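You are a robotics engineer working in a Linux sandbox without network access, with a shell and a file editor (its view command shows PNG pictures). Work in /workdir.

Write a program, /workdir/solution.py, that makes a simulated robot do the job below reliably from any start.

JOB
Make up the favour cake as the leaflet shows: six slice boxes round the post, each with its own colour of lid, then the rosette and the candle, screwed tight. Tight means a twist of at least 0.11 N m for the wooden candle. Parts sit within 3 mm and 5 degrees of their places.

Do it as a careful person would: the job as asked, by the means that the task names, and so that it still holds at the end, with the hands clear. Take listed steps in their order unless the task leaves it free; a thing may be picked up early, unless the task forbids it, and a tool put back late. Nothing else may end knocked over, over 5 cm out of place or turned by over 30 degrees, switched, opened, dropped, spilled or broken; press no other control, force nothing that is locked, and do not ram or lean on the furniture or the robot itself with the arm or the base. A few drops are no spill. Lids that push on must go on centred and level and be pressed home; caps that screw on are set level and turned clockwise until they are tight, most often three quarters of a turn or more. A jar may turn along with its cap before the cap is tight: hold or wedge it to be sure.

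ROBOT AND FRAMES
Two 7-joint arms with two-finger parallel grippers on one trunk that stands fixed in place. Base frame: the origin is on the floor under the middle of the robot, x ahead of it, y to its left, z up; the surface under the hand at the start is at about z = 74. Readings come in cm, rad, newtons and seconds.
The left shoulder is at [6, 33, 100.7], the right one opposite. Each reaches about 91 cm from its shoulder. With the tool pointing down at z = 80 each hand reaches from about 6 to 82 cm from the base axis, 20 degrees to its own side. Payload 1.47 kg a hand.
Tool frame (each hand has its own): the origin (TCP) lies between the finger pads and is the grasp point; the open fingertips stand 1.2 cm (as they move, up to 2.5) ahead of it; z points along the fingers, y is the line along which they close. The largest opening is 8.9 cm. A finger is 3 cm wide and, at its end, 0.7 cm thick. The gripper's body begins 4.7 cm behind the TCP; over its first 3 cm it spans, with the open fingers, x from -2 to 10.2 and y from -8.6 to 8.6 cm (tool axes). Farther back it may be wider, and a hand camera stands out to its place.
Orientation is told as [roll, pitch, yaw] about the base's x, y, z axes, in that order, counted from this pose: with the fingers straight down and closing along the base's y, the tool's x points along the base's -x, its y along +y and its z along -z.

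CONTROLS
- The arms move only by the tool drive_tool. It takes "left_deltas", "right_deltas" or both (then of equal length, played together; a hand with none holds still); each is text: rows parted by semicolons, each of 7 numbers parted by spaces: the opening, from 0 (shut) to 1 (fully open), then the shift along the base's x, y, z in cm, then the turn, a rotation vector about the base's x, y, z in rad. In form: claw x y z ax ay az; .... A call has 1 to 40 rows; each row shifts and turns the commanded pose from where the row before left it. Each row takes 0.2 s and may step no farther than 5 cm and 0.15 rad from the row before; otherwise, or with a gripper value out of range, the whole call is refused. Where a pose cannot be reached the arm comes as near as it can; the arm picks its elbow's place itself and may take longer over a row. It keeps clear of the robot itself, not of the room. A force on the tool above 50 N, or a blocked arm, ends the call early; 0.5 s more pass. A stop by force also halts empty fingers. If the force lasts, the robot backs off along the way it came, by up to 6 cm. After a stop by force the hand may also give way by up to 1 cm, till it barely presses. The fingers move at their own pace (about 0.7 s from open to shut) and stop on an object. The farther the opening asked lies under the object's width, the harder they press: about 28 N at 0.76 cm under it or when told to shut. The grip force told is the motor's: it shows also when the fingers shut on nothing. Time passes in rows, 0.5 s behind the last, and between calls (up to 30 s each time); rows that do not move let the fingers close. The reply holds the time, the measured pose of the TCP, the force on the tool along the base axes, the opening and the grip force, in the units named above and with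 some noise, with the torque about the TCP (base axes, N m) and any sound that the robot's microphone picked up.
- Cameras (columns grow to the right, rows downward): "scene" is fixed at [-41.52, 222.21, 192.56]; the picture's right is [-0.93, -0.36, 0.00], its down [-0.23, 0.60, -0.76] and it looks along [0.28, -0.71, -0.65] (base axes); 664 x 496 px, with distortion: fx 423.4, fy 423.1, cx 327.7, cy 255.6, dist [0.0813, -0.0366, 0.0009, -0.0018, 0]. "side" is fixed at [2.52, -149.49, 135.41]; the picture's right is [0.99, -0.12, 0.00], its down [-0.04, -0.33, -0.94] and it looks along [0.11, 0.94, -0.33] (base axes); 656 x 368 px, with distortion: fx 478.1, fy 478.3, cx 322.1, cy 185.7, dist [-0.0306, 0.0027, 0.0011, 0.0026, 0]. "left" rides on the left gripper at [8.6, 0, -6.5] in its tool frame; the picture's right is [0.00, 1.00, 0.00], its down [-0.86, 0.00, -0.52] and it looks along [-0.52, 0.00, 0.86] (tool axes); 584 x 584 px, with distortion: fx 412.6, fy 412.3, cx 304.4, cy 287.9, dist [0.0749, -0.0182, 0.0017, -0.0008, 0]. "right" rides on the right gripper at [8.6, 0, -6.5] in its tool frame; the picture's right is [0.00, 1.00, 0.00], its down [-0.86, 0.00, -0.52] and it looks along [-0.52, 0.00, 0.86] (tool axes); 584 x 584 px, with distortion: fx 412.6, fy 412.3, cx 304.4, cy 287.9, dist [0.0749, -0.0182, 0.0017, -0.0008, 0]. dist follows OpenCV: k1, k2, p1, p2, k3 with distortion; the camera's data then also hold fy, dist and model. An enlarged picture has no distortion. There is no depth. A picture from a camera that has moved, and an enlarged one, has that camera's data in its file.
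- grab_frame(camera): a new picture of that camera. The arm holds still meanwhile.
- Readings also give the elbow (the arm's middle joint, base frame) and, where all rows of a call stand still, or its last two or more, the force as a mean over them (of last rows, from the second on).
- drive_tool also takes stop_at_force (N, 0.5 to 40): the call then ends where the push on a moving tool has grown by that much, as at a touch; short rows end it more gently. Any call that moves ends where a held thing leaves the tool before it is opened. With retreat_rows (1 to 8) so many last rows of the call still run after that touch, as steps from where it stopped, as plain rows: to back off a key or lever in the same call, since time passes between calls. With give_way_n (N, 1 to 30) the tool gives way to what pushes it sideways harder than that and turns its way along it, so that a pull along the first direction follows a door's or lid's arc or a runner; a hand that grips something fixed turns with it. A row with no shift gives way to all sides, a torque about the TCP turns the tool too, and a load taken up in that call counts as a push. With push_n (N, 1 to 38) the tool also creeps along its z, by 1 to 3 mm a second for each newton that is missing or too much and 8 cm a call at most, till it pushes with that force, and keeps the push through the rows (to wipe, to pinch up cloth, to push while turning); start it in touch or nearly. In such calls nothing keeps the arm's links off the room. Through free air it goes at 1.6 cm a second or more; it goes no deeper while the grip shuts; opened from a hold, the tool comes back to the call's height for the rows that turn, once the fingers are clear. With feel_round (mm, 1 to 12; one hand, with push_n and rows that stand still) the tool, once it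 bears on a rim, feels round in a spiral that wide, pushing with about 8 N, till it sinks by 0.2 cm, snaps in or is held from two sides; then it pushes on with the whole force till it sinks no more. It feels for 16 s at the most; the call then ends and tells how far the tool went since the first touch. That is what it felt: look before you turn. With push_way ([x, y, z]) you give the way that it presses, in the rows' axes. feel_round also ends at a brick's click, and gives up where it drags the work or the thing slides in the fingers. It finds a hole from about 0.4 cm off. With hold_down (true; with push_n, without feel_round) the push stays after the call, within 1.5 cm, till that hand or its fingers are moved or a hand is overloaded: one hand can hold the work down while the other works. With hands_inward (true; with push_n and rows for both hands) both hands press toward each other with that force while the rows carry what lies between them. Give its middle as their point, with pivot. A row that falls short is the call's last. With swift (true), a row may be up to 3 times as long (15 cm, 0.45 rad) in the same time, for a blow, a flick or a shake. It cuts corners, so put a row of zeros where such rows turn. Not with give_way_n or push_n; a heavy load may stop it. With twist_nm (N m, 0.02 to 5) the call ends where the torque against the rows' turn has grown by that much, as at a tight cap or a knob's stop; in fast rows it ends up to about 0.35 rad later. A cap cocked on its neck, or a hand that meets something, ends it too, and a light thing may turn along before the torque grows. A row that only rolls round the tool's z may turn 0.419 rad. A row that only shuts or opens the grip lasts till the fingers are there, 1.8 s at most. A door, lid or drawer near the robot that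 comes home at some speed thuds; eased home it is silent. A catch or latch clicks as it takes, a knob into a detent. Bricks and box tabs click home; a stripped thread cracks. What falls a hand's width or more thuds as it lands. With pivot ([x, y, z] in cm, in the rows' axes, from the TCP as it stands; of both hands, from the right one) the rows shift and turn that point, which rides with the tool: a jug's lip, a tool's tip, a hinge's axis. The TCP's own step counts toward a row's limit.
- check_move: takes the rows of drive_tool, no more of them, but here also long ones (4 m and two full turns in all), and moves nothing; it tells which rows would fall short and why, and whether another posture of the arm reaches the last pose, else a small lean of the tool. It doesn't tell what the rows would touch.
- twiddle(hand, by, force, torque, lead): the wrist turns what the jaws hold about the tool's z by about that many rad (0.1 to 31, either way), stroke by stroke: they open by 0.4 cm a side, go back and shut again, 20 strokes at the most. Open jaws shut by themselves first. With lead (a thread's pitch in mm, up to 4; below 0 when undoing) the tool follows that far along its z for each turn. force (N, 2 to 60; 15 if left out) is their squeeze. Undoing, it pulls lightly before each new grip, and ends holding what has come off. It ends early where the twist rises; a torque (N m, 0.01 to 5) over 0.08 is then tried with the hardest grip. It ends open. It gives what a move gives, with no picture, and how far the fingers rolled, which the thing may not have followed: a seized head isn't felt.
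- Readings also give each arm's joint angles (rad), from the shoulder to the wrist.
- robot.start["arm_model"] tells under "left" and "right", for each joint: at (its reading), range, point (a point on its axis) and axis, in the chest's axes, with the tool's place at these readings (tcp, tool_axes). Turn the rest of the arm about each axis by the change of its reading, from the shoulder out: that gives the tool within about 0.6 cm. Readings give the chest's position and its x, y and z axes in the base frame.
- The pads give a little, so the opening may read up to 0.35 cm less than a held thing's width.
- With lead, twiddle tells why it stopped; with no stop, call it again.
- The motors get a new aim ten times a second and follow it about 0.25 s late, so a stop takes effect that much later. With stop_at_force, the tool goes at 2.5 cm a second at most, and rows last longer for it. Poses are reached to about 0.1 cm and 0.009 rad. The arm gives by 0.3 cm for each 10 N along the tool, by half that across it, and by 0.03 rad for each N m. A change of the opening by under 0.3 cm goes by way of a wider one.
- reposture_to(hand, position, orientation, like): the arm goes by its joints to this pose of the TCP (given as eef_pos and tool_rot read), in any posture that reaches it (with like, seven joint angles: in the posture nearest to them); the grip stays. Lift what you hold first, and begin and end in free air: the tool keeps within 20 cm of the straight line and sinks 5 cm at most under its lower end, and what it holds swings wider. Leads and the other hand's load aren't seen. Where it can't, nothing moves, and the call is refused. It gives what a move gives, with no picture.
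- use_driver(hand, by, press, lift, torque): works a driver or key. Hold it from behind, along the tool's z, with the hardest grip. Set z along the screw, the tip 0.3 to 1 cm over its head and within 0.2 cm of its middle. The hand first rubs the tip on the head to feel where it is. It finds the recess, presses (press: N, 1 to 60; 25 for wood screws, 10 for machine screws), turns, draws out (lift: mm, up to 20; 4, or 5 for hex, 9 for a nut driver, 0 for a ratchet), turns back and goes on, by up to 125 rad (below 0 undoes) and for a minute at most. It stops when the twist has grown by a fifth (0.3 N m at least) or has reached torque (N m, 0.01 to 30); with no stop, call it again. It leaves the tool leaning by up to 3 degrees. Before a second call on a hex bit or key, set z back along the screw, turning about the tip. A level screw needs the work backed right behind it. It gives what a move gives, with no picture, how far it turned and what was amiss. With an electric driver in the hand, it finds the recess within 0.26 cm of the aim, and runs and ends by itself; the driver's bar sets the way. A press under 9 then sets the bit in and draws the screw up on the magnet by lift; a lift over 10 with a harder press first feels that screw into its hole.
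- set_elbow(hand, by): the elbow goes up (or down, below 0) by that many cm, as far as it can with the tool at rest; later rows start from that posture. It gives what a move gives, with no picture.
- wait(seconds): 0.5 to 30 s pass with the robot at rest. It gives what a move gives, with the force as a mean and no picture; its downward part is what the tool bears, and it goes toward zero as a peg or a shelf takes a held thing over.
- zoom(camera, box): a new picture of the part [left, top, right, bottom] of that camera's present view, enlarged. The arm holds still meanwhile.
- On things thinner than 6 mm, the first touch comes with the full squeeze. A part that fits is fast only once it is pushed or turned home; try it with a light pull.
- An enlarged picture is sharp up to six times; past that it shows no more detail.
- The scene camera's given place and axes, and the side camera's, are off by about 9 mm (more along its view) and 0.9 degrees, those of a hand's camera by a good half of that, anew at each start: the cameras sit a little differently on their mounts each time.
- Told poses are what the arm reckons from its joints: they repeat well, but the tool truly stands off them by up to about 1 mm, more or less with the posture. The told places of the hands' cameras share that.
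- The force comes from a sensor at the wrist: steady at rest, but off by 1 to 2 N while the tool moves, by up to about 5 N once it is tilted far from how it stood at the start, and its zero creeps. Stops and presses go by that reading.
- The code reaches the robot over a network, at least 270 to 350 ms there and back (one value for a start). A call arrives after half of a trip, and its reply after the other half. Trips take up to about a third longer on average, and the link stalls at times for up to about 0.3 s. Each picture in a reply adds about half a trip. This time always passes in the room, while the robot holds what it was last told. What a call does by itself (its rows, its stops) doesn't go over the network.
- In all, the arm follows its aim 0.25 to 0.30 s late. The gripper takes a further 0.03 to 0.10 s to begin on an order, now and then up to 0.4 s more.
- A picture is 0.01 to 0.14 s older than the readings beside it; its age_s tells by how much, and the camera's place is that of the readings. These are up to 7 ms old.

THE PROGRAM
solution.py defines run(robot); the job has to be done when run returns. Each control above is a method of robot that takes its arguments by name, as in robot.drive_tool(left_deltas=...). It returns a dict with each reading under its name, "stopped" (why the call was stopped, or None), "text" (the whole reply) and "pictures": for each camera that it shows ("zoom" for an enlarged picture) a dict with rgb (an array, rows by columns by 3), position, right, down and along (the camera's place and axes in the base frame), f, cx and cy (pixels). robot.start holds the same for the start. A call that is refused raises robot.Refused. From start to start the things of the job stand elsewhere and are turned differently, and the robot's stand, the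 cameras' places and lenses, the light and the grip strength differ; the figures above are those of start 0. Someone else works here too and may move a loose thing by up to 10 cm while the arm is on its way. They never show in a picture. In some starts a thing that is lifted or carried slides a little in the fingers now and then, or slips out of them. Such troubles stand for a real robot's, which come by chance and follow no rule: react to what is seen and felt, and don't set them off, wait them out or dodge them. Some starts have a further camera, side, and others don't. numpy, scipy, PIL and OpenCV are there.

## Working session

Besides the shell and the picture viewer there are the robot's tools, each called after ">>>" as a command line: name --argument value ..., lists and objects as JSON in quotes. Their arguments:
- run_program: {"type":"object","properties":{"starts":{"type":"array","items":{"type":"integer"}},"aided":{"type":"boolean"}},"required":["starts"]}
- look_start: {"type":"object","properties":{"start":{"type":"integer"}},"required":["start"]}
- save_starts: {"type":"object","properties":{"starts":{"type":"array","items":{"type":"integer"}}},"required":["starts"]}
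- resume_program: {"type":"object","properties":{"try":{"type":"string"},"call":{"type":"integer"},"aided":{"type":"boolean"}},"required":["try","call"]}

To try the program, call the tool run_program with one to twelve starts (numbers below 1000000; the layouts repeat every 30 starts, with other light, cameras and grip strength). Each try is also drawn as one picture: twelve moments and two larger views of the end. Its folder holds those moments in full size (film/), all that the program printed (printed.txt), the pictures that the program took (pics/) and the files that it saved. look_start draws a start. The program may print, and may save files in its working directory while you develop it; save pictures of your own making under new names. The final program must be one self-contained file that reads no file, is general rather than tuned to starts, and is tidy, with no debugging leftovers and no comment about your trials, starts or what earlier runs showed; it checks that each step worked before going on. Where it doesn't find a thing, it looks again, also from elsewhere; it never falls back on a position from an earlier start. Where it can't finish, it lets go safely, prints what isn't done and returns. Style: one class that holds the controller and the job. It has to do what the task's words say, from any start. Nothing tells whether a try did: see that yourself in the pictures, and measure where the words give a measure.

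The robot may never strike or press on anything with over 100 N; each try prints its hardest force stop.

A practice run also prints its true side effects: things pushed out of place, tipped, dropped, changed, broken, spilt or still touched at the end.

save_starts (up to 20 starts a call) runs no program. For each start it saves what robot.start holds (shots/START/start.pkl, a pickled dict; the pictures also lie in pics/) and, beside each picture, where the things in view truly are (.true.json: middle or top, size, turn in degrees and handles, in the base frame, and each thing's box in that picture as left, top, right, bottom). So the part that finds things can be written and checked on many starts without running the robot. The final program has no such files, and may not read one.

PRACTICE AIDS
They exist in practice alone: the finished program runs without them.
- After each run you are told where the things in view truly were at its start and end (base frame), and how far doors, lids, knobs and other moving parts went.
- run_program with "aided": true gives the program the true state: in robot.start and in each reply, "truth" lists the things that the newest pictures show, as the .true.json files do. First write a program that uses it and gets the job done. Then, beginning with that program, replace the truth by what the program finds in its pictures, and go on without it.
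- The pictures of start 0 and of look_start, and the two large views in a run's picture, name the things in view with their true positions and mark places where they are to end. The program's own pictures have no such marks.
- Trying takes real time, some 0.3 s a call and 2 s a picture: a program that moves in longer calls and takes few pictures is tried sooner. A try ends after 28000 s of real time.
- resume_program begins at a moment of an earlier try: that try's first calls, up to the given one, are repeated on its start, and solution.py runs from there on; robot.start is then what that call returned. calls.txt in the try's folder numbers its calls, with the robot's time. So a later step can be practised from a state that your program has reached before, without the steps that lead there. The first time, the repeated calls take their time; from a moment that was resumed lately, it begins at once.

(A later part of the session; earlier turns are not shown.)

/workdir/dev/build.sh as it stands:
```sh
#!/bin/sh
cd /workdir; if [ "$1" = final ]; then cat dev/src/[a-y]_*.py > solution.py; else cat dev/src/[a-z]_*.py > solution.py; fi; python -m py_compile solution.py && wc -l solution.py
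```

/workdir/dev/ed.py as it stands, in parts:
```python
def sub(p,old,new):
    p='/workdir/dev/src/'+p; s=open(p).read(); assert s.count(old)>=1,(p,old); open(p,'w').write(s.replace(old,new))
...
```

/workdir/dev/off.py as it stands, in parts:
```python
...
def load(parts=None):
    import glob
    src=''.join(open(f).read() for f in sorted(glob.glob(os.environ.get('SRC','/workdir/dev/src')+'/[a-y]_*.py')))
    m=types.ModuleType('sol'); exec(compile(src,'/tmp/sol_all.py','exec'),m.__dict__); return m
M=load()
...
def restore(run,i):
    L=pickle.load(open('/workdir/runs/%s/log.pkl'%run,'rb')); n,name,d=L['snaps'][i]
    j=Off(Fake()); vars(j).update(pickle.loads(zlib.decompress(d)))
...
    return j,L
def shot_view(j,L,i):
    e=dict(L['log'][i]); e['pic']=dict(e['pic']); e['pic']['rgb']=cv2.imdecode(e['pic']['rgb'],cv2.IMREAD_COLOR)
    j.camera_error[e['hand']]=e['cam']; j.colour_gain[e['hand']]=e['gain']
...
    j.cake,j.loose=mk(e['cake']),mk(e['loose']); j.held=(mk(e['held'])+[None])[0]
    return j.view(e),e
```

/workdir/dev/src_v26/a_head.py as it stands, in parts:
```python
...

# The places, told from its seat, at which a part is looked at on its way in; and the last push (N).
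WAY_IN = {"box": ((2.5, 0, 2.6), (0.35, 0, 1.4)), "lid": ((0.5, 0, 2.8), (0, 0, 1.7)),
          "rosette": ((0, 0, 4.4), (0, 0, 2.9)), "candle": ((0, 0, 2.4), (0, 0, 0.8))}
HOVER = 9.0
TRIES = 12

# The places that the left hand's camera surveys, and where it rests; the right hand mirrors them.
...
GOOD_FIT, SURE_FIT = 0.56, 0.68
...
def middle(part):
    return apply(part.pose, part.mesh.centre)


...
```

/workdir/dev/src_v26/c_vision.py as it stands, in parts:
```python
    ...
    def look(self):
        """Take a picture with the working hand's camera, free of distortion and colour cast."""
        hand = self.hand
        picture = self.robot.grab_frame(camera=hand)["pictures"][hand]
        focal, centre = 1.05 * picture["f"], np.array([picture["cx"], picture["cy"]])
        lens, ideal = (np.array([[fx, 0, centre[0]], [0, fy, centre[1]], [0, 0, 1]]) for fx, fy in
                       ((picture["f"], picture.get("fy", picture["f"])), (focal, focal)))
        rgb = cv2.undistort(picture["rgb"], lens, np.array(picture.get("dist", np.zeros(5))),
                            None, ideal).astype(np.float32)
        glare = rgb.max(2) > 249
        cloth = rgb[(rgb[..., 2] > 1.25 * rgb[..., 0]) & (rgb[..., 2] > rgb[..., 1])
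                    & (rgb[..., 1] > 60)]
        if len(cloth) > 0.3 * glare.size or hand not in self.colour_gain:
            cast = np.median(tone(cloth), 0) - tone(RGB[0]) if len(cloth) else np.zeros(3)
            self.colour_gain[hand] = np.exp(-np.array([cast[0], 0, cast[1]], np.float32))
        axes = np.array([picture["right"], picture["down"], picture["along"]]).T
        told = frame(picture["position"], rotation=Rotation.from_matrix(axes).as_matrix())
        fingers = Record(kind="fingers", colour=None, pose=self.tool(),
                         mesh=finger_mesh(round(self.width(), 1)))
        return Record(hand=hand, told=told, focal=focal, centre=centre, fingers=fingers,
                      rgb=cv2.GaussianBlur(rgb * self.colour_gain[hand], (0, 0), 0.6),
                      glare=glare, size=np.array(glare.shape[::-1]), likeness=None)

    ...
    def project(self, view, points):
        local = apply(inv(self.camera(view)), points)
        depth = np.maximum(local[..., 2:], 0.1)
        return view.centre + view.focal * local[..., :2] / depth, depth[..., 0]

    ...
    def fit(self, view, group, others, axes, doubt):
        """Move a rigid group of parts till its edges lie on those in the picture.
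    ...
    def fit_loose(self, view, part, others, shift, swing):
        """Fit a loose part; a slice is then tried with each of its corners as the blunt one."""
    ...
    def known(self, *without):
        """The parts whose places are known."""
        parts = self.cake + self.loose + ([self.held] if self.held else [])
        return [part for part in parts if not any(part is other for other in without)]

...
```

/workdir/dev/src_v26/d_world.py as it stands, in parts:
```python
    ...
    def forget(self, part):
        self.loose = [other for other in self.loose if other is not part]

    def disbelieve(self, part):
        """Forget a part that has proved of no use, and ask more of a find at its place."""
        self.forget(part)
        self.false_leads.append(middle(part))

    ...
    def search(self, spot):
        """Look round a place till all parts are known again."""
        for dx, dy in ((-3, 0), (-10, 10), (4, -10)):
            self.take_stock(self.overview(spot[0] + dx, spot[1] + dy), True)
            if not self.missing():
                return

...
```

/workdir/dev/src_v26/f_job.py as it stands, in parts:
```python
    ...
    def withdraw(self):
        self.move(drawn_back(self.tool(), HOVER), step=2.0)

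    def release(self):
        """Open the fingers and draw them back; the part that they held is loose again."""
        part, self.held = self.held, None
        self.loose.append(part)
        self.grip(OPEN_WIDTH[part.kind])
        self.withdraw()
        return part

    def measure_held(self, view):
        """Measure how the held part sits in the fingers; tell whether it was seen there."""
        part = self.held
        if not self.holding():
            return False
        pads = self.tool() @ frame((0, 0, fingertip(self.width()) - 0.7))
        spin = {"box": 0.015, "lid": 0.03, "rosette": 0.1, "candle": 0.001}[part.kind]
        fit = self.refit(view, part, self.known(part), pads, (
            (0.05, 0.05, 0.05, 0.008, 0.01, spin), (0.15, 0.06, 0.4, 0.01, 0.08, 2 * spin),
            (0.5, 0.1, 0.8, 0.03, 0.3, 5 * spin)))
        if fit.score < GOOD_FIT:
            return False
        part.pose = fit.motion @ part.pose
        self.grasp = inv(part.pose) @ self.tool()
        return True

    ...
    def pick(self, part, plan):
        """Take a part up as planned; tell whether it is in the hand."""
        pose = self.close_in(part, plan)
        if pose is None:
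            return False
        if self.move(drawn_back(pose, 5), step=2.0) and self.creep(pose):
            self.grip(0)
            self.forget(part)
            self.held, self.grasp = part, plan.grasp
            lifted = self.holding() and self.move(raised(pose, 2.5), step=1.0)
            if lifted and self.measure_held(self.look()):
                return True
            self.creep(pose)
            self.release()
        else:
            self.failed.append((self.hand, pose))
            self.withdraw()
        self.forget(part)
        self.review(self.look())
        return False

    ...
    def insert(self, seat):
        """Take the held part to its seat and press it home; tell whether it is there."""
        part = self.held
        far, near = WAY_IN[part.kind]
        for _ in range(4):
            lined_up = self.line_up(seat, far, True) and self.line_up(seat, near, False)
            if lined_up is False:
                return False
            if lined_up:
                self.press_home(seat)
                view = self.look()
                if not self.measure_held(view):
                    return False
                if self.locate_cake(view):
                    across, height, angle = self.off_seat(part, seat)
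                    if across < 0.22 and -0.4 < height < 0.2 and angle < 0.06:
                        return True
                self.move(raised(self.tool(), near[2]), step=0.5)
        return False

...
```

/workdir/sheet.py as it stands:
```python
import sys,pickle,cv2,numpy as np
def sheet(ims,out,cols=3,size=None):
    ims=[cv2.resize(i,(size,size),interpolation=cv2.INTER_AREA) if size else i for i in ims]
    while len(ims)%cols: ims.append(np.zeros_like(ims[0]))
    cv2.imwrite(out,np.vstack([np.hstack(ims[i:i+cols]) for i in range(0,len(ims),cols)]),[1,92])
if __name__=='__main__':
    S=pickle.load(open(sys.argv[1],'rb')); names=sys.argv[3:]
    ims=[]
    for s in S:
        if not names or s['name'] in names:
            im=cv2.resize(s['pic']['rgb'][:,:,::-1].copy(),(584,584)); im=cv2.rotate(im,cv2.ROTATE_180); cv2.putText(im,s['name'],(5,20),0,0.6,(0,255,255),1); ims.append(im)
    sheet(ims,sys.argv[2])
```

```bash
cd /workdir; sed -n 318,389p runs/032_start44/log.txt | grep -v "fit box" | cut -c1-150; echo; grep -n "SNAP 6" -A60 runs/032_start44/log.txt | grep "off \|STOP\|SETTLE\|MISS" | cut -c1-130 | head; cat dev/showfit.py | head -30; cat dev/off.py | head -40
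```

```text
 299.6 c145 drive l 18  [47.9, -11.8, 81.82] F [0.0, -0.1, -0.2] Tz 0.02 yaw 2.117 ff 20.9 w 0.55 q [-1.8, -0.8, 2.4, -0.6]  
 299.6 c146 look #52 line_up left
         fit board+5 sup 0.68 suits 0.75 seen 0.19 d=[0.274, 0.031, 0.099, -0.001, 0.004, -0.001] 
         off [0.178 0.019 0.009]
 302.8 c147 drive l 7 {'stop_at_force': 4.0} [49.9, -10.76, 80.59] F [0.2, -0.2, -0.5] Tz 0.02 yaw 2.108 ff 21.0 w 0.55 q [-1.8, -0.8, 2.4, -0.6]  
 302.8 c148 look #53 line_up left
         fit board+5 sup 0.56 suits 0.80 seen 0.25 d=[-0.026, 0.008, 0.028, -0.007, -0.0, 0.002] 
         off [ 0.038 -0.019  0.006]
 306.2 c149 drive l 9 {'stop_at_force': 3.5} [50.26, -10.62, 79.45] F [-0.3, -0.2, 0.9] Tz 0.01 yaw 2.108 ff 20.6 w 0.55 q [-1.8, -0.9, 2.4, -0.6] STO
 306.2 c149 MISS [ 0.07 -0.02  0.43] 0.008
 306.2 c150 look #54 insert left
         fit board+5 sup 0.62 suits 0.82 seen 0.22 d=[0.0, 0.05, 0.038, -0.008, -0.0, -0.0] 
         off [0.076 0.231 0.007]
 308.5 c151 drive l 4  [50.24, -10.6, 80.91] F [0.0, -0.4, -0.6] Tz 0.0 yaw 2.108 ff 21.3 w 0.55 q [-1.8, -0.8, 2.4, -0.6]  
 311.0 c152 drive l 8  [47.99, -11.8, 81.7] F [-0.1, 0.3, -0.1] Tz 0.01 yaw 2.119 ff 20.6 w 0.55 q [-1.8, -0.8, 2.4, -0.6]  
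 312.2 c153 drive l 2  [48.1, -11.87, 81.84] F [-0.2, 0.0, -0.3] Tz 0.0 yaw 2.11 ff 20.6 w 0.55 q [-1.8, -0.8, 2.4, -0.6]  
 312.2 c154 look #55 line_up left
         fit board+5 sup 0.67 suits 0.72 seen 0.19 d=[0.047, 0.014, 0.105, -0.001, 0.004, -0.003] 
         off [0.041 0.012 0.005]
 315.0 c155 drive l 6 {'stop_at_force': 4.0} [49.88, -10.77, 80.62] F [-0.4, -0.4, -0.4] Tz 0.0 yaw 2.11 ff 20.9 w 0.55 q [-1.8, -0.8, 2.4, -0.6]  
 315.0 c156 look #56 line_up left
         fit board+5 sup 0.57 suits 0.80 seen 0.25 d=[-0.002, 0.023, 0.027, -0.006, -0.0, 0.003] 
         off [ 0.029 -0.009  0.008]
 318.2 c157 drive l 9 {'stop_at_force': 3.5} [50.16, -10.59, 79.46] F [0.2, -0.3, 0.4] Tz 0.01 yaw 2.11 ff 21.4 w 0.55 q [-1.8, -0.9, 2.4, -0.6] STOP 
 318.2 c157 MISS [-0.03  0.01  0.41] 0.005
 318.2 c158 look #57 insert left
         fit board+5 sup 0.61 suits 0.81 seen 0.22 d=[-0.03, 0.023, 0.039, -0.008, 0.0, -0.0] 
         off [0.025 0.21  0.005]
 320.6 c159 drive l 4  [50.19, -10.56, 80.84] F [-0.1, -0.1, -0.5] Tz 0.01 yaw 2.108 ff 21.1 w 0.55 q [-1.8, -0.8, 2.4, -0.6]  
 323.1 c160 drive l 8  [47.98, -11.89, 81.81] F [-0.1, 0.0, -0.2] Tz 0.0 yaw 2.119 ff 20.7 w 0.55 q [-1.8, -0.8, 2.4, -0.6]  
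 323.1 c161 look #58 line_up left
         fit board+5 sup 0.70 suits 0.75 seen 0.20 d=[0.068, 0.013, 0.097, -0.002, 0.004, -0.003] 
         off [0.101 0.002 0.008]
 326.0 c162 drive l 7 {'stop_at_force': 4.0} [49.99, -10.74, 80.62] F [-0.2, -0.1, -0.4] Tz 0.0 yaw 2.108 ff 21.7 w 0.55 q [-1.8, -0.8, 2.4, -0.6]  
 326.0 c163 look #59 line_up left
         fit board+5 sup 0.55 suits 0.82 seen 0.25 d=[-0.04, 0.006, 0.025, -0.006, -0.0, 0.003] 
         off [ 0.113 -0.015  0.007]
 327.9 c164 drive l 2 {'stop_at_force': 4.0} [49.88, -10.78, 80.71] F [0.1, -0.2, -0.2] Tz 0.0 yaw 2.117 ff 20.6 w 0.55 q [-1.8, -0.8, 2.4, -0.6]  
 327.9 c165 look #60 line_up left
         fit board+5 sup 0.54 suits 0.81 seen 0.26 d=[-0.009, 0.056, 0.028, -0.006, 0.0, -0.0] 
         off [0.053 0.075 0.008]
 331.3 c166 drive l 10 {'stop_at_force': 3.5} [50.24, -10.61, 79.43] F [-0.6, 0.0, 0.6] Tz 0.01 yaw 2.109 ff 21.5 w 0.55 q [-1.8, -0.9, 2.4, -0.6] STO
 331.3 c166 MISS [ 0.05 -0.05  0.4 ] 0.004
 331.3 c167 look #61 insert left
         fit board+5 sup 0.62 suits 0.81 seen 0.22 d=[0.009, 0.016, 0.033, -0.008, -0.0, -0.001] 
         off [0.06  0.212 0.004]
 333.8 c168 drive l 4  [50.13, -10.57, 80.79] F [0.0, -0.4, -0.5] Tz 0.01 yaw 2.109 ff 20.7 w 0.55 q [-1.8, -0.8, 2.4, -0.6]  
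 336.2 c169 drive l 8  [48.05, -11.83, 81.88] F [-0.1, 0.1, -0.4] Tz 0.01 yaw 2.117 ff 20.6 w 0.55 q [-1.8, -0.8, 2.4, -0.6]  

446-         off [0.231 0.039 0.008]
451-         off [0.092 0.028 0.009]
456-         off [0.05  0.01  0.007]
457- 392.7 c200 drive r 9 {'stop_at_force': 3.5} [50.06, -10.49, 79.18] F [-0.1, -0.9, 0.3] Tz 0.0 yaw -1.037 ff 20.5 w 0.55 q [0.
458- 392.7 c200 MISS [0.05 0.01 0.22] 0.004
462-         off [0.04  0.036 0.007]
469-         off [0.02  0.019 0.002]
470-         off [0.01 0.   0.  ]
471- 396.8 c204 SETTLE the brown box of slice 6 True off [0.01 0.   0.  ]  cpu 0.2
import sys; sys.path.insert(0,'/workdir/dev')
from off import *
# usage: showfit.py RUN what(cake|held|none) idx...
j,L=restore(sys.argv[1],0); top=[];bot=[]
for i in map(int,sys.argv[3:]):
    v,e=shot_view(j,L,i); g=j.cake if sys.argv[2]=='cake' else [j.held]
    im=np.clip(255*(np.clip(v.rgb[:,:,::-1],0,255)/255)**0.8,0,255).astype(np.uint8); top.append(im.copy())
    if sys.argv[2]=='none': continue
    if sys.argv[2]=='cake': f=j.fit_resting(v,g,j.known(*g),0.3,0.03); g=M.shifted(g,f.motion); print(i,f.support,f.suits,f.seen); oth=j.known(*j.cake)
    else: print(i,j.measure_held(v) if not setattr(j,'grasp',np.linalg.inv(j.held.pose)@j.tool()) else 0); oth=j.known(j.held)
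    ed=j.edges(v,g,oth,600); o,s=j.crossings(v,ed,5); w=(s*np.exp(-0.5*(o/1.2)**2)).max(1)
    for q,ww in zip(ed.pixels,w): cv2.circle(im,tuple(q.round().astype(int)),1,(0,int(255*ww),int(255*(1-ww))),-1)
    bot.append(im)
cv2.imwrite('/tmp/a.png',np.vstack([np.hstack(top)]+([np.hstack(bot)] if bot else [])))
import os,sys,pickle,time,numpy as np,cv2,types
sys.path.insert(0,'/workdir')
from sheet import sheet
def load(parts=None):
    import glob
    src=''.join(open(f).read() for f in sorted(glob.glob(os.environ.get('SRC','/workdir/dev/src')+'/[a-y]_*.py')))
    m=types.ModuleType('sol'); exec(compile(src,'/tmp/sol_all.py','exec'),m.__dict__); return m
M=load()
class Fake:
    start={}
    def grab_frame(s,camera): return {'pictures':{camera:s.shot['pic']}}
class Off(M.CakeMaker):
    def tool(s,hand=None): return s.robot.shot['tool']
    def width(s): return s.robot.shot['width']
    def view(s,shot): s.robot.shot=shot; s.hand=shot['hand']; return s.look()
def truth_parts(t):
    P=[]
    for x in t[:15]:
        n=x['name'].split(); k=n[-1]
        P.append(M.new_part(k,M.frame([*x['centre'][:2],x['foot_top_z'][0]],np.radians(x['yaw'])),n[0] if k in('box','lid') else None)); P[-1].tilt=x['tilt']
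    return P
def draw(j,v,groups,others=(),im=None,col=(0,255,0),z=1):
    if im is None: im=cv2.resize(np.clip(v.rgb[:,:,::-1],0,255).astype(np.uint8),None,fx=z,fy=z,interpolation=cv2.INTER_CUBIC)
    for g in groups:
        e=j.edges(v,g,list(others),1500)
        for p in e.pixels: 
            q=((p+.5)*z-.5).round().astype(int); im[q[1],q[0]]=col
    return im
import zlib
def restore(run,i):
    L=pickle.load(open('/workdir/runs/%s/log.pkl'%run,'rb')); n,name,d=L['snaps'][i]
    j=Off(Fake()); vars(j).update(pickle.loads(zlib.decompress(d)))
    for p in j.known(): p.mesh=M.part_mesh(p.kind); p.score=getattr(p,'score',.8); p.grip=getattr(p,'grip',p.kind)
    return j,L
def shot_view(j,L,i):
    e=dict(L['log'][i]); e['pic']=dict(e['pic']); e['pic']['rgb']=cv2.imdecode(e['pic']['rgb'],cv2.IMREAD_COLOR)
    j.camera_error[e['hand']]=e['cam']; j.colour_gain[e['hand']]=e['gain']
    mk=lambda P:[M.Record(**{'score':.8,'grip':p['kind'],**p},mesh=M.part_mesh(p['kind'])) for p in P]
    j.cake,j.loose=mk(e['cake']),mk(e['loose']); j.held=(mk(e['held'])+[None])[0]
    return j.view(e),e
```

```bash
cd /workdir; cat > /tmp/ros.py <<'EOF'
import sys; sys.path.insert(0,'/workdir/dev')
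from off import *
j,L=restore('032_start39',0); ims=[]
for i in (100,102,101):
    v,e=shot_view(j,L,i); p=[q for q in j.loose if q.kind=='rosette']
    im=np.clip(v.rgb[:,:,::-1],0,255).astype(np.uint8)
    if p:
        f=j.fit_loose(v,p[0],j.known(p[0]),0.3,0.06); print(i,f.support,f.suits,f.score)
        c=j.project(v,M.middle(p[0]))[0].astype(int); print([v.rgb[c[1]+a,c[0]+b].round() for a,b in((0,40),(0,-40),(35,0),(-40,0))], v.glare.mean())
    ims.append(im)
cv2.imwrite('/tmp/a.png',np.hstack(ims))
EOF
python /tmp/ros.py; grep -h "close_in\|look #[0-9]* pick" -A1 runs/03[12]*/log.txt runs/024*/log.txt | grep "fit rosette" | cut -c1-45 | sort | head -8
```

```text
100 0.47382545168925116 0.4800570322574531 0.4769310643541571
[array([229., 236., 200.], dtype=float32), array([231., 237., 235.], dtype=float32), array([230., 236., 233.], dtype=float32), array([228., 222., 143.], dtype=float32)] 0.005796702007881404
102 0.5539397626529441 0.6954726019056674 0.6206850473720555
[array([233., 239., 209.], dtype=float32), array([234., 240., 238.], dtype=float32), array([233., 239., 235.], dtype=float32), array([234., 235., 165.], dtype=float32)] 0.020876337023831862
         fit rosette sup 0.47 suits 0.48 seen
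         fit rosette sup 0.55 suits 0.70 seen
         fit rosette sup 0.64 suits 0.96 seen
         fit rosette sup 0.69 suits 0.75 seen
         fit rosette sup 0.69 suits 0.95 seen
         fit rosette sup 0.71 suits 0.94 seen
         fit rosette sup 0.71 suits 0.95 seen
         fit rosette sup 0.71 suits 0.96 seen
```

View /tmp/a.png

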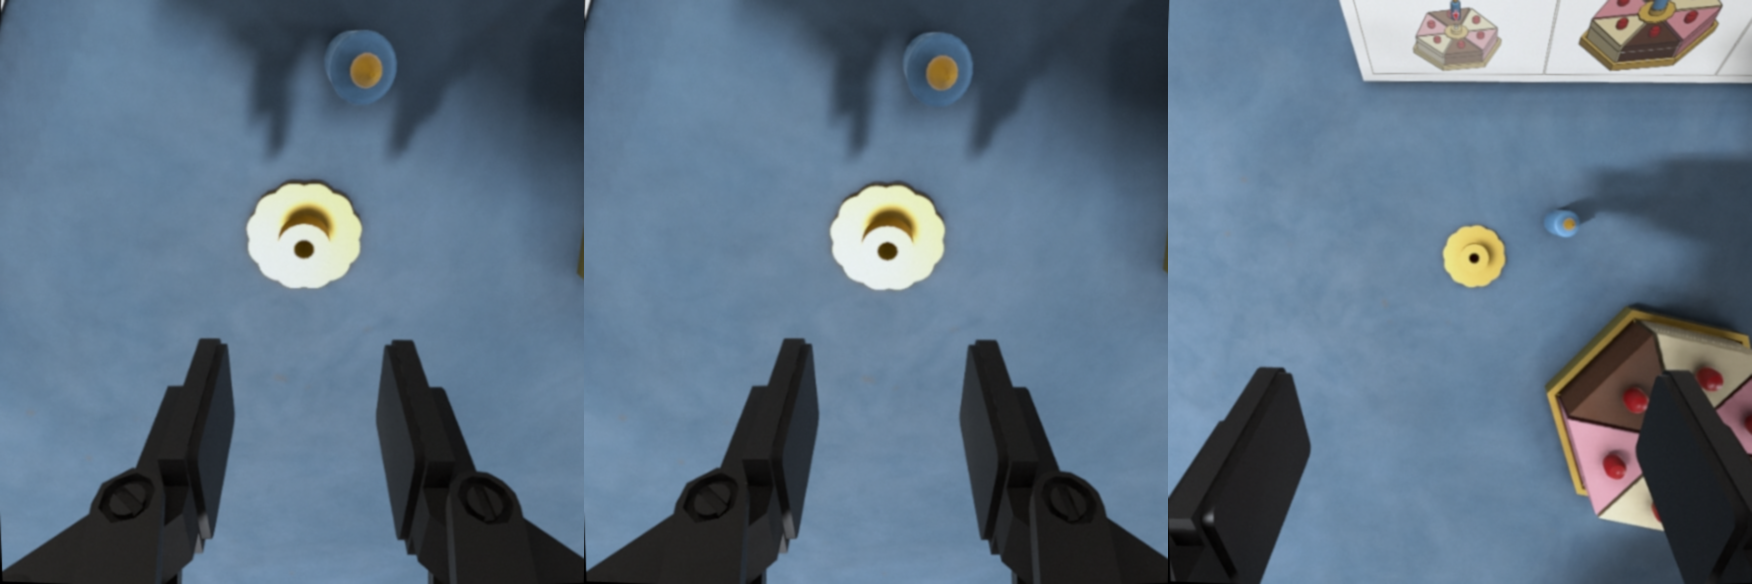

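```bash
cd /workdir; cat > /tmp/gl.py <<'EOF'
import pickle,glob,cv2,numpy as np
for d in sorted(glob.glob('runs/03[12]_*')):
    L=pickle.load(open(d+'/log.pkl','rb'))['log']; out=[]
    for h in('left','right'):
        tops=[np.percentile(cv2.imdecode(e['pic']['rgb'],1).max(2),99.9) for e in L[::3] if e['hand']==h]
        out.append(np.percentile(tops,[25,50,90,100]).astype(int).tolist())
    print(d[-7:],out)
L=pickle.load(open('runs/032_start39/log.pkl','rb'))['log']
for i in(100,102):
    im=cv2.imdecode(L[i]['pic']['rgb'],1); print(np.percentile(im[255:280,280:330].max(2),[10,50,90]))
EOF
python /tmp/gl.py; cat dev/regress.py | head -40
```

```text
start33 [[241, 255, 255, 255], [240, 244, 255, 255]]
start34 [[211, 226, 243, 255], [227, 240, 254, 255]]
start35 [[242, 254, 255, 255], [239, 247, 255, 255]]
start36 [[255, 255, 255, 255], [217, 225, 238, 254]]
start37 [[223, 238, 250, 255], [235, 244, 255, 255]]
start38 [[233, 249, 255, 255], [233, 246, 255, 255]]
start39 [[234, 243, 255, 255], [241, 246, 255, 255]]
start40 [[243, 253, 255, 255], [219, 226, 245, 254]]
start41 [[235, 246, 255, 255], [245, 255, 255, 255]]
start42 [[255, 255, 255, 255], [255, 255, 255, 255]]
start43 [[255, 255, 255, 255], [230, 241, 254, 255]]
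start44 [[230, 250, 255, 255], [235, 246, 255, 255]]
start45 [[243, 249, 255, 255], [242, 248, 255, 255]]
start46 [[224, 234, 253, 255], [250, 255, 255, 255]]
start47 [[232, 239, 255, 255], [255, 255, 255, 255]]
[246. 248. 250.]
[246. 253. 254.]
import sys; sys.path.insert(0,'/workdir/dev')
from off import *
from numpy.linalg import inv,norm
from collections import defaultdict
rng=np.random.default_rng(1); out=defaultdict(list)
def tpose(e,p):
    c=[x for x in e['truth'] if x['name'].split()[-1]==p.kind]
    if not c: return None
    x=min(c,key=lambda x:norm(np.array(x['centre'])-M.middle(p)))
    if x['tilt']>1.5 or norm(np.array(x['centre'])-M.middle(p))>1: return None
    yaw=np.radians(x['yaw'])
    if p.kind=='board': yaw=M.heading(p.pose)+(yaw-M.heading(p.pose)+np.pi/6)%(np.pi/3)-np.pi/6
    if p.kind in('rosette','candle'): yaw=M.heading(p.pose)
    return M.frame(x['centre'],yaw)@M.frame(-p.mesh.centre)
for run in sys.argv[1:]:
    j,L=restore(run,0)
    for i,e in enumerate(L['log']):
        if not e['truth'] or e['name'] not in('pick','line_up','insert','attempt','settle','views_of'): continue
        v,e=shot_view(j,L,i); p=j.held
        def rec(key,T,pose,f):
            er=M.twist_of(inv(T)@pose); out[key].append((norm(er[:2]),abs(er[2]),np.degrees(norm(er[3:5] if key.split()[-1] in('rosette','candle') else er[3:])),f.support,f.score,run,i))
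        if p and (T:=tpose(e,p)) is not None:
            pads=j.tool()@M.frame((0,0,M.fingertip(j.width())-0.7))
            p.pose=pads@M.pose_of(rng.standard_normal(6)*[0.08,0,0.15,0,0.05,0.01])@inv(pads)@T; j.grasp=inv(p.pose)@j.tool()
            fs=[]; inner=j.fit; j.fit=lambda *a:(fs.append(inner(*a)),fs[-1])[1]; j.measure_held(v); del j.fit
            rec('held '+p.kind,T,p.pose,max(fs,key=lambda f:f.support))
        if e['name']!='pick' and (T:=tpose(e,j.cake[0])) is not None:
            j.move_cake(T@M.frame((*rng.standard_normal(2)*0.2,0),rng.standard_normal()*0.015)@inv(j.cake[0].pose))
            f=j.fit_resting(v,j.cake,j.known(*j.cake),0.3,0.03); j.move_cake(f.motion); T[2,3]=74; rec('cake',T,j.cake[0].pose,f)
        if e['name'] in('attempt','settle'):
            q=min(j.loose,key=lambda q:norm(M.middle(q)-j.tool()[:3,3]))
            if (T:=tpose(e,q)) is not None:
                q.pose=T; f=j.fit(v,[q],j.known(q),q.pose,(0.15,0.15,0.2,0.03,0.03,0.04)); rec('settle '+q.kind,T,f.motion@T,f)
        if e['name']=='pick' and not p:
            q=min(j.loose,key=lambda q:norm(M.middle(q)-j.tool()[:3,3]))
            if (T:=tpose(e,q)) is not None:
                f=j.fit_loose(v,q,j.known(q),0.3,0.06); rec('loose '+q.kind,T,f.motion@q.pose,f)
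for k,r in sorted(out.items()):
    a=np.array([x[:5] for x in r]); w=r[int(np.argmax(a[:,0]+a[:,1]/2+a[:,2]/15))]
    print('%-15s n=%3d xy %s z %s ang %s score %s worst %s'%(k,len(a),*[np.percentile(a[:,c],[50,90,100]).round(2) for c in range(3)],np.percentile(a[:,4],[0,10,50]).round(2),w[5:]))
```

```bash
cd /workdir; cat > /tmp/edit3.py <<'EOF'
import sys; sys.path.insert(0,'/workdir/dev')
from ed import sub, between
sub('c_vision.py','glare = rgb.max(2) > 249','glare = rgb.max(2) > 240')
sub('f_job.py','''        if fit.score < GOOD_FIT:
            self.disbelieve(part)
''','''        if fit.score < GOOD_FIT:
            self.failed.append((self.hand, planned))
            self.disbelieve(part)
''')
sub('f_job.py','''        else:
            self.failed.append((self.hand, pose))
            self.withdraw()
        self.forget(part)
''','''        else:
            self.withdraw()
        self.failed.append((self.hand, pose))
        self.forget(part)
''')
sub('f_job.py','''        far, near = WAY_IN[part.kind]
''','''        far, near = WAY_IN[part.kind]
        highest = 0.3 if part.kind == "box" else 0.2
''')
sub('f_job.py','-0.4 < height < 0.2 and angle < 0.06','-0.4 < height < highest and angle < 0.06')
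sub('a_head.py','''# The places, told from its seat, at which a part is looked at on its way in; and the last push (N).
''','''# The places, told from its seat, at which a part is looked at on its way in.
''')
sub('a_head.py','''HOVER = 9.0
TRIES = 12
''','''
# How far from a part the hand hovers to look at it, and how often a step is tried.
HOVER = 9.0
TRIES = 12
''')
EOF
python /tmp/edit3.py; python /tmp/ros.py | grep -v array; cat dev/t_survey.py | head -30
```

```text
100 0.5850761684923182 0.6984912263528399 0.6392734707775852
102 0.5567555866064043 0.7010947303266748 0.6247706842111646
import sys; sys.path.insert(0,'/workdir/dev')
from off import *
import json,re
from numpy.linalg import norm
def truth(start):
    T={}
    import glob
    for f in glob.glob('/workdir/shots/%d/pics/*.true.json'%(start%30)):
        t=json.load(open(f)); t=t['things'] if isinstance(t,dict) else t
        for x in t:
            if x['name'].split()[-1] in('box','lid','rosette','candle') and 'number' not in x['name']: T[tuple(np.round(x['centre']))]=x
    return list(T.values())
for run in sys.argv[1:]:
    j,L=restore(run,0); cams=dict(j.camera_error); cake=j.cake; old=j.loose; views=[]
    for i,e in enumerate(L['log']):
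        if e['name']=='pick': break
        if e['name']=='overview': views.append(shot_view(j,L,i)[0])
    views=views[-12:]
    j.camera_error=cams; j.cake=cake; j.loose=[]; j.held=None; j.free[:]=False; t=time.process_time()
    for v in views: j.review(v)
    T=truth(int(run.split('start')[1])); bad=[]
    for p in j.loose:
        c=[x for x in T if x['name'].split()[-1]==p.kind and (not p.colour or x['name'].startswith(p.colour)) and norm(M.middle(p)-x['centre'])<1]
        if not c: bad.append((p.kind,p.colour,M.middle(p).round(1).tolist(),round(p.score,2)))
    print(run,'n',len(j.loose),'missing',j.missing(),'unmatched',bad,'min score %.2f'%min(p.score for p in j.loose),'cpu %.0f'%(time.process_time()-t),flush=True)
```

```bash
cd /workdir; sed -i "s/if e\['name'\]=='pick': break/if e['name'] in('pick','close_in'): break/" dev/t_survey.py; (python dev/t_survey.py $(cd runs; ls -d 03[12]_start* | head -8) > /tmp/s1.txt 2>&1 &); python dev/t_survey.py $(cd runs; ls -d 03[12]_start* | tail -7) 024_start27 > /tmp/s2.txt 2>&1; sleep 20; cat /tmp/s1.txt /tmp/s2.txt | cut -c1-200
```

```text
031_start33 n 14 missing [] unmatched [('box', 'brown', [70.6, 34.1, 76.2], np.float64(0.74))] min score 0.70 cpu 34
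031_start34 n 14 missing [] unmatched [] min score 0.73 cpu 35
031_start35 n 14 missing [] unmatched [] min score 0.72 cpu 34
032_start36 n 14 missing [] unmatched [] min score 0.73 cpu 36
032_start37 n 14 missing [] unmatched [] min score 0.71 cpu 29
032_start38 n 14 missing [] unmatched [] min score 0.72 cpu 44
032_start39 n 14 missing [] unmatched [] min score 0.74 cpu 42
032_start40 n 14 missing [] unmatched [] min score 0.70 cpu 40
032_start41 n 14 missing [] unmatched [] min score 0.68 cpu 36
032_start42 n 14 missing [] unmatched [] min score 0.71 cpu 33
032_start43 n 14 missing [] unmatched [] min score 0.66 cpu 36
032_start44 n 14 missing [] unmatched [] min score 0.64 cpu 38
032_start45 n 14 missing [] unmatched [] min score 0.73 cpu 32
032_start46 n 14 missing [] unmatched [] min score 0.76 cpu 36
032_start47 n 14 missing [] unmatched [] min score 0.72 cpu 43
024_start27 n 14 missing [] unmatched [] min score 0.71 cpu 40
```

```bash
cd /workdir; cat > dev/scores.py <<'EOF'
import re,sys,glob,collections,numpy as np
# lowest accepted scores by kind of look
out=collections.defaultdict(list)
for d in sorted(sum((glob.glob('/workdir/runs/%s_*'%r) for r in sys.argv[1:]),[])):
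    look=None; best={}
    def flush():
        for k,v in best.items(): out[(look[1],k)].append((round(v,2),d[-7:],look[0]))
    for l in open(d+'/log.txt'):
        m=re.search(r'look #(\d+) (\w+)',l)
        if m:
            flush(); look=(int(m[1]),m[2]); best={}
        m=re.search(r'fit (\w+)\S* sup ([\d.]+) suits ([\d.]+)',l)
        if m and look: best[m[1]]=max(best.get(m[1],0),(float(m[2])*float(m[3]))**.5)
    flush()
for k,v in sorted(out.items()):
    v.sort(); print(k,len(v),'median %.2f'%np.median([x[0] for x in v]),v[:3])
EOF
python dev/scores.py 031 032 | cut -c1-170
```

```text
('calibrate', 'board') 123 median 0.84 [(0.22, 'start36', 14), (0.71, 'start42', 16), (0.75, 'start33', 16)]
('close_in', 'box') 97 median 0.87 [(0.73, 'start41', 51), (0.76, 'start47', 39), (0.78, 'start33', 33)]
('close_in', 'candle') 15 median 0.78 [(0.73, 'start37', 108), (0.74, 'start34', 119), (0.74, 'start41', 101)]
('close_in', 'lid') 94 median 0.89 [(0.72, 'start36', 78), (0.74, 'start47', 61), (0.76, 'start42', 67)]
('close_in', 'rosette') 17 median 0.90 [(0.47, 'start39', 100), (0.62, 'start39', 102), (0.74, 'start41', 95)]
('insert', 'board') 218 median 0.77 [(0.65, 'start36', 103), (0.67, 'start36', 91), (0.69, 'start38', 76)]
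('insert', 'box') 95 median 0.79 [(0.63, 'start35', 40), (0.67, 'start44', 36), (0.68, 'start36', 39)]
('insert', 'candle') 18 median 0.79 [(0.71, 'start46', 110), (0.72, 'start35', 115), (0.72, 'start36', 127)]
('insert', 'lid') 90 median 0.83 [(0.68, 'start47', 66), (0.69, 'start45', 65), (0.71, 'start36', 91)]
('insert', 'rosette') 15 median 0.82 [(0.72, 'start39', 107), (0.75, 'start40', 102), (0.76, 'start33', 99)]
('line_up', 'board') 546 median 0.76 [(0.65, 'start36', 43), (0.66, 'start36', 102), (0.66, 'start39', 54)]
('line_up', 'box') 244 median 0.82 [(0.67, 'start35', 39), (0.69, 'start36', 51), (0.7, 'start36', 52)]
('line_up', 'candle') 46 median 0.80 [(0.69, 'start35', 113), (0.69, 'start35', 114), (0.69, 'start36', 126)]
('line_up', 'lid') 219 median 0.84 [(0.69, 'start41', 67), (0.7, 'start41', 68), (0.75, 'start35', 96)]
('line_up', 'rosette') 37 median 0.84 [(0.75, 'start39', 104), (0.75, 'start39', 106), (0.8, 'start40', 100)]
('overview', 'board') 2 median 0.69 [(0.62, 'start35', 71), (0.75, 'start35', 92)]
('pick', 'box') 95 median 0.85 [(0.77, 'start35', 36), (0.77, 'start37', 21), (0.77, 'start39', 34)]
('pick', 'candle') 15 median 0.83 [(0.78, 'start35', 112), (0.8, 'start36', 124), (0.8, 'start38', 111)]
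('pick', 'lid') 93 median 0.88 [(0.71, 'start40', 91), (0.71, 'start42', 68), (0.74, 'start47', 95)]
('pick', 'rosette') 16 median 0.85 [(0.82, 'start34', 111), (0.82, 'start47', 102), (0.83, 'start39', 103)]
('put_down', 'box') 4 median 0.85 [(0.82, 'start34', 58), (0.84, 'start34', 22), (0.87, 'start34', 43)]
('put_down', 'lid') 1 median 0.90 [(0.9, 'start34', 90)]
('put_down', 'rosette') 1 median 0.73 [(0.73, 'start34', 112)]
('take_candle', 'board') 15 median 0.81 [(0.75, 'start42', 111), (0.76, 'start41', 108), (0.78, 'start34', 125)]
('views_of', 'board') 244 median 0.78 [(0.67, 'start39', 26), (0.68, 'start36', 83), (0.68, 'start42', 66)]
('views_of', 'box') 90 median 0.82 [(0.71, 'start36', 40), (0.72, 'start40', 39), (0.72, 'start41', 38)]
('views_of', 'candle') 30 median 0.74 [(0.65, 'start41', 107), (0.67, 'start42', 112), (0.67, 'start44', 123)]
('views_of', 'lid') 107 median 0.89 [(0.75, 'start39', 92), (0.79, 'start42', 66), (0.8, 'start47', 67)]
('views_of', 'rosette') 32 median 0.86 [(0.36, 'start39', 108), (0.46, 'start40', 103), (0.63, 'start33', 111)]
```

```bash
cd /workdir; cp -r dev/src dev/src_v27; sh dev/build.sh final; python dev/unused.py; awk 'length>100' solution.py | wc -l; sh dev/build.sh; sed -n 190,194p runs/031_start35/calls.txt | cut -c1-260
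```

```text
1561 solution.py
unused def __init__
unknown attrs set()
0
1669 solution.py
190 381.4 s drive_tool
191 381.7 s grab_frame
192 385.3 s drive_tool
193 387.0 s drive_tool
194 389.1 s drive_tool
```

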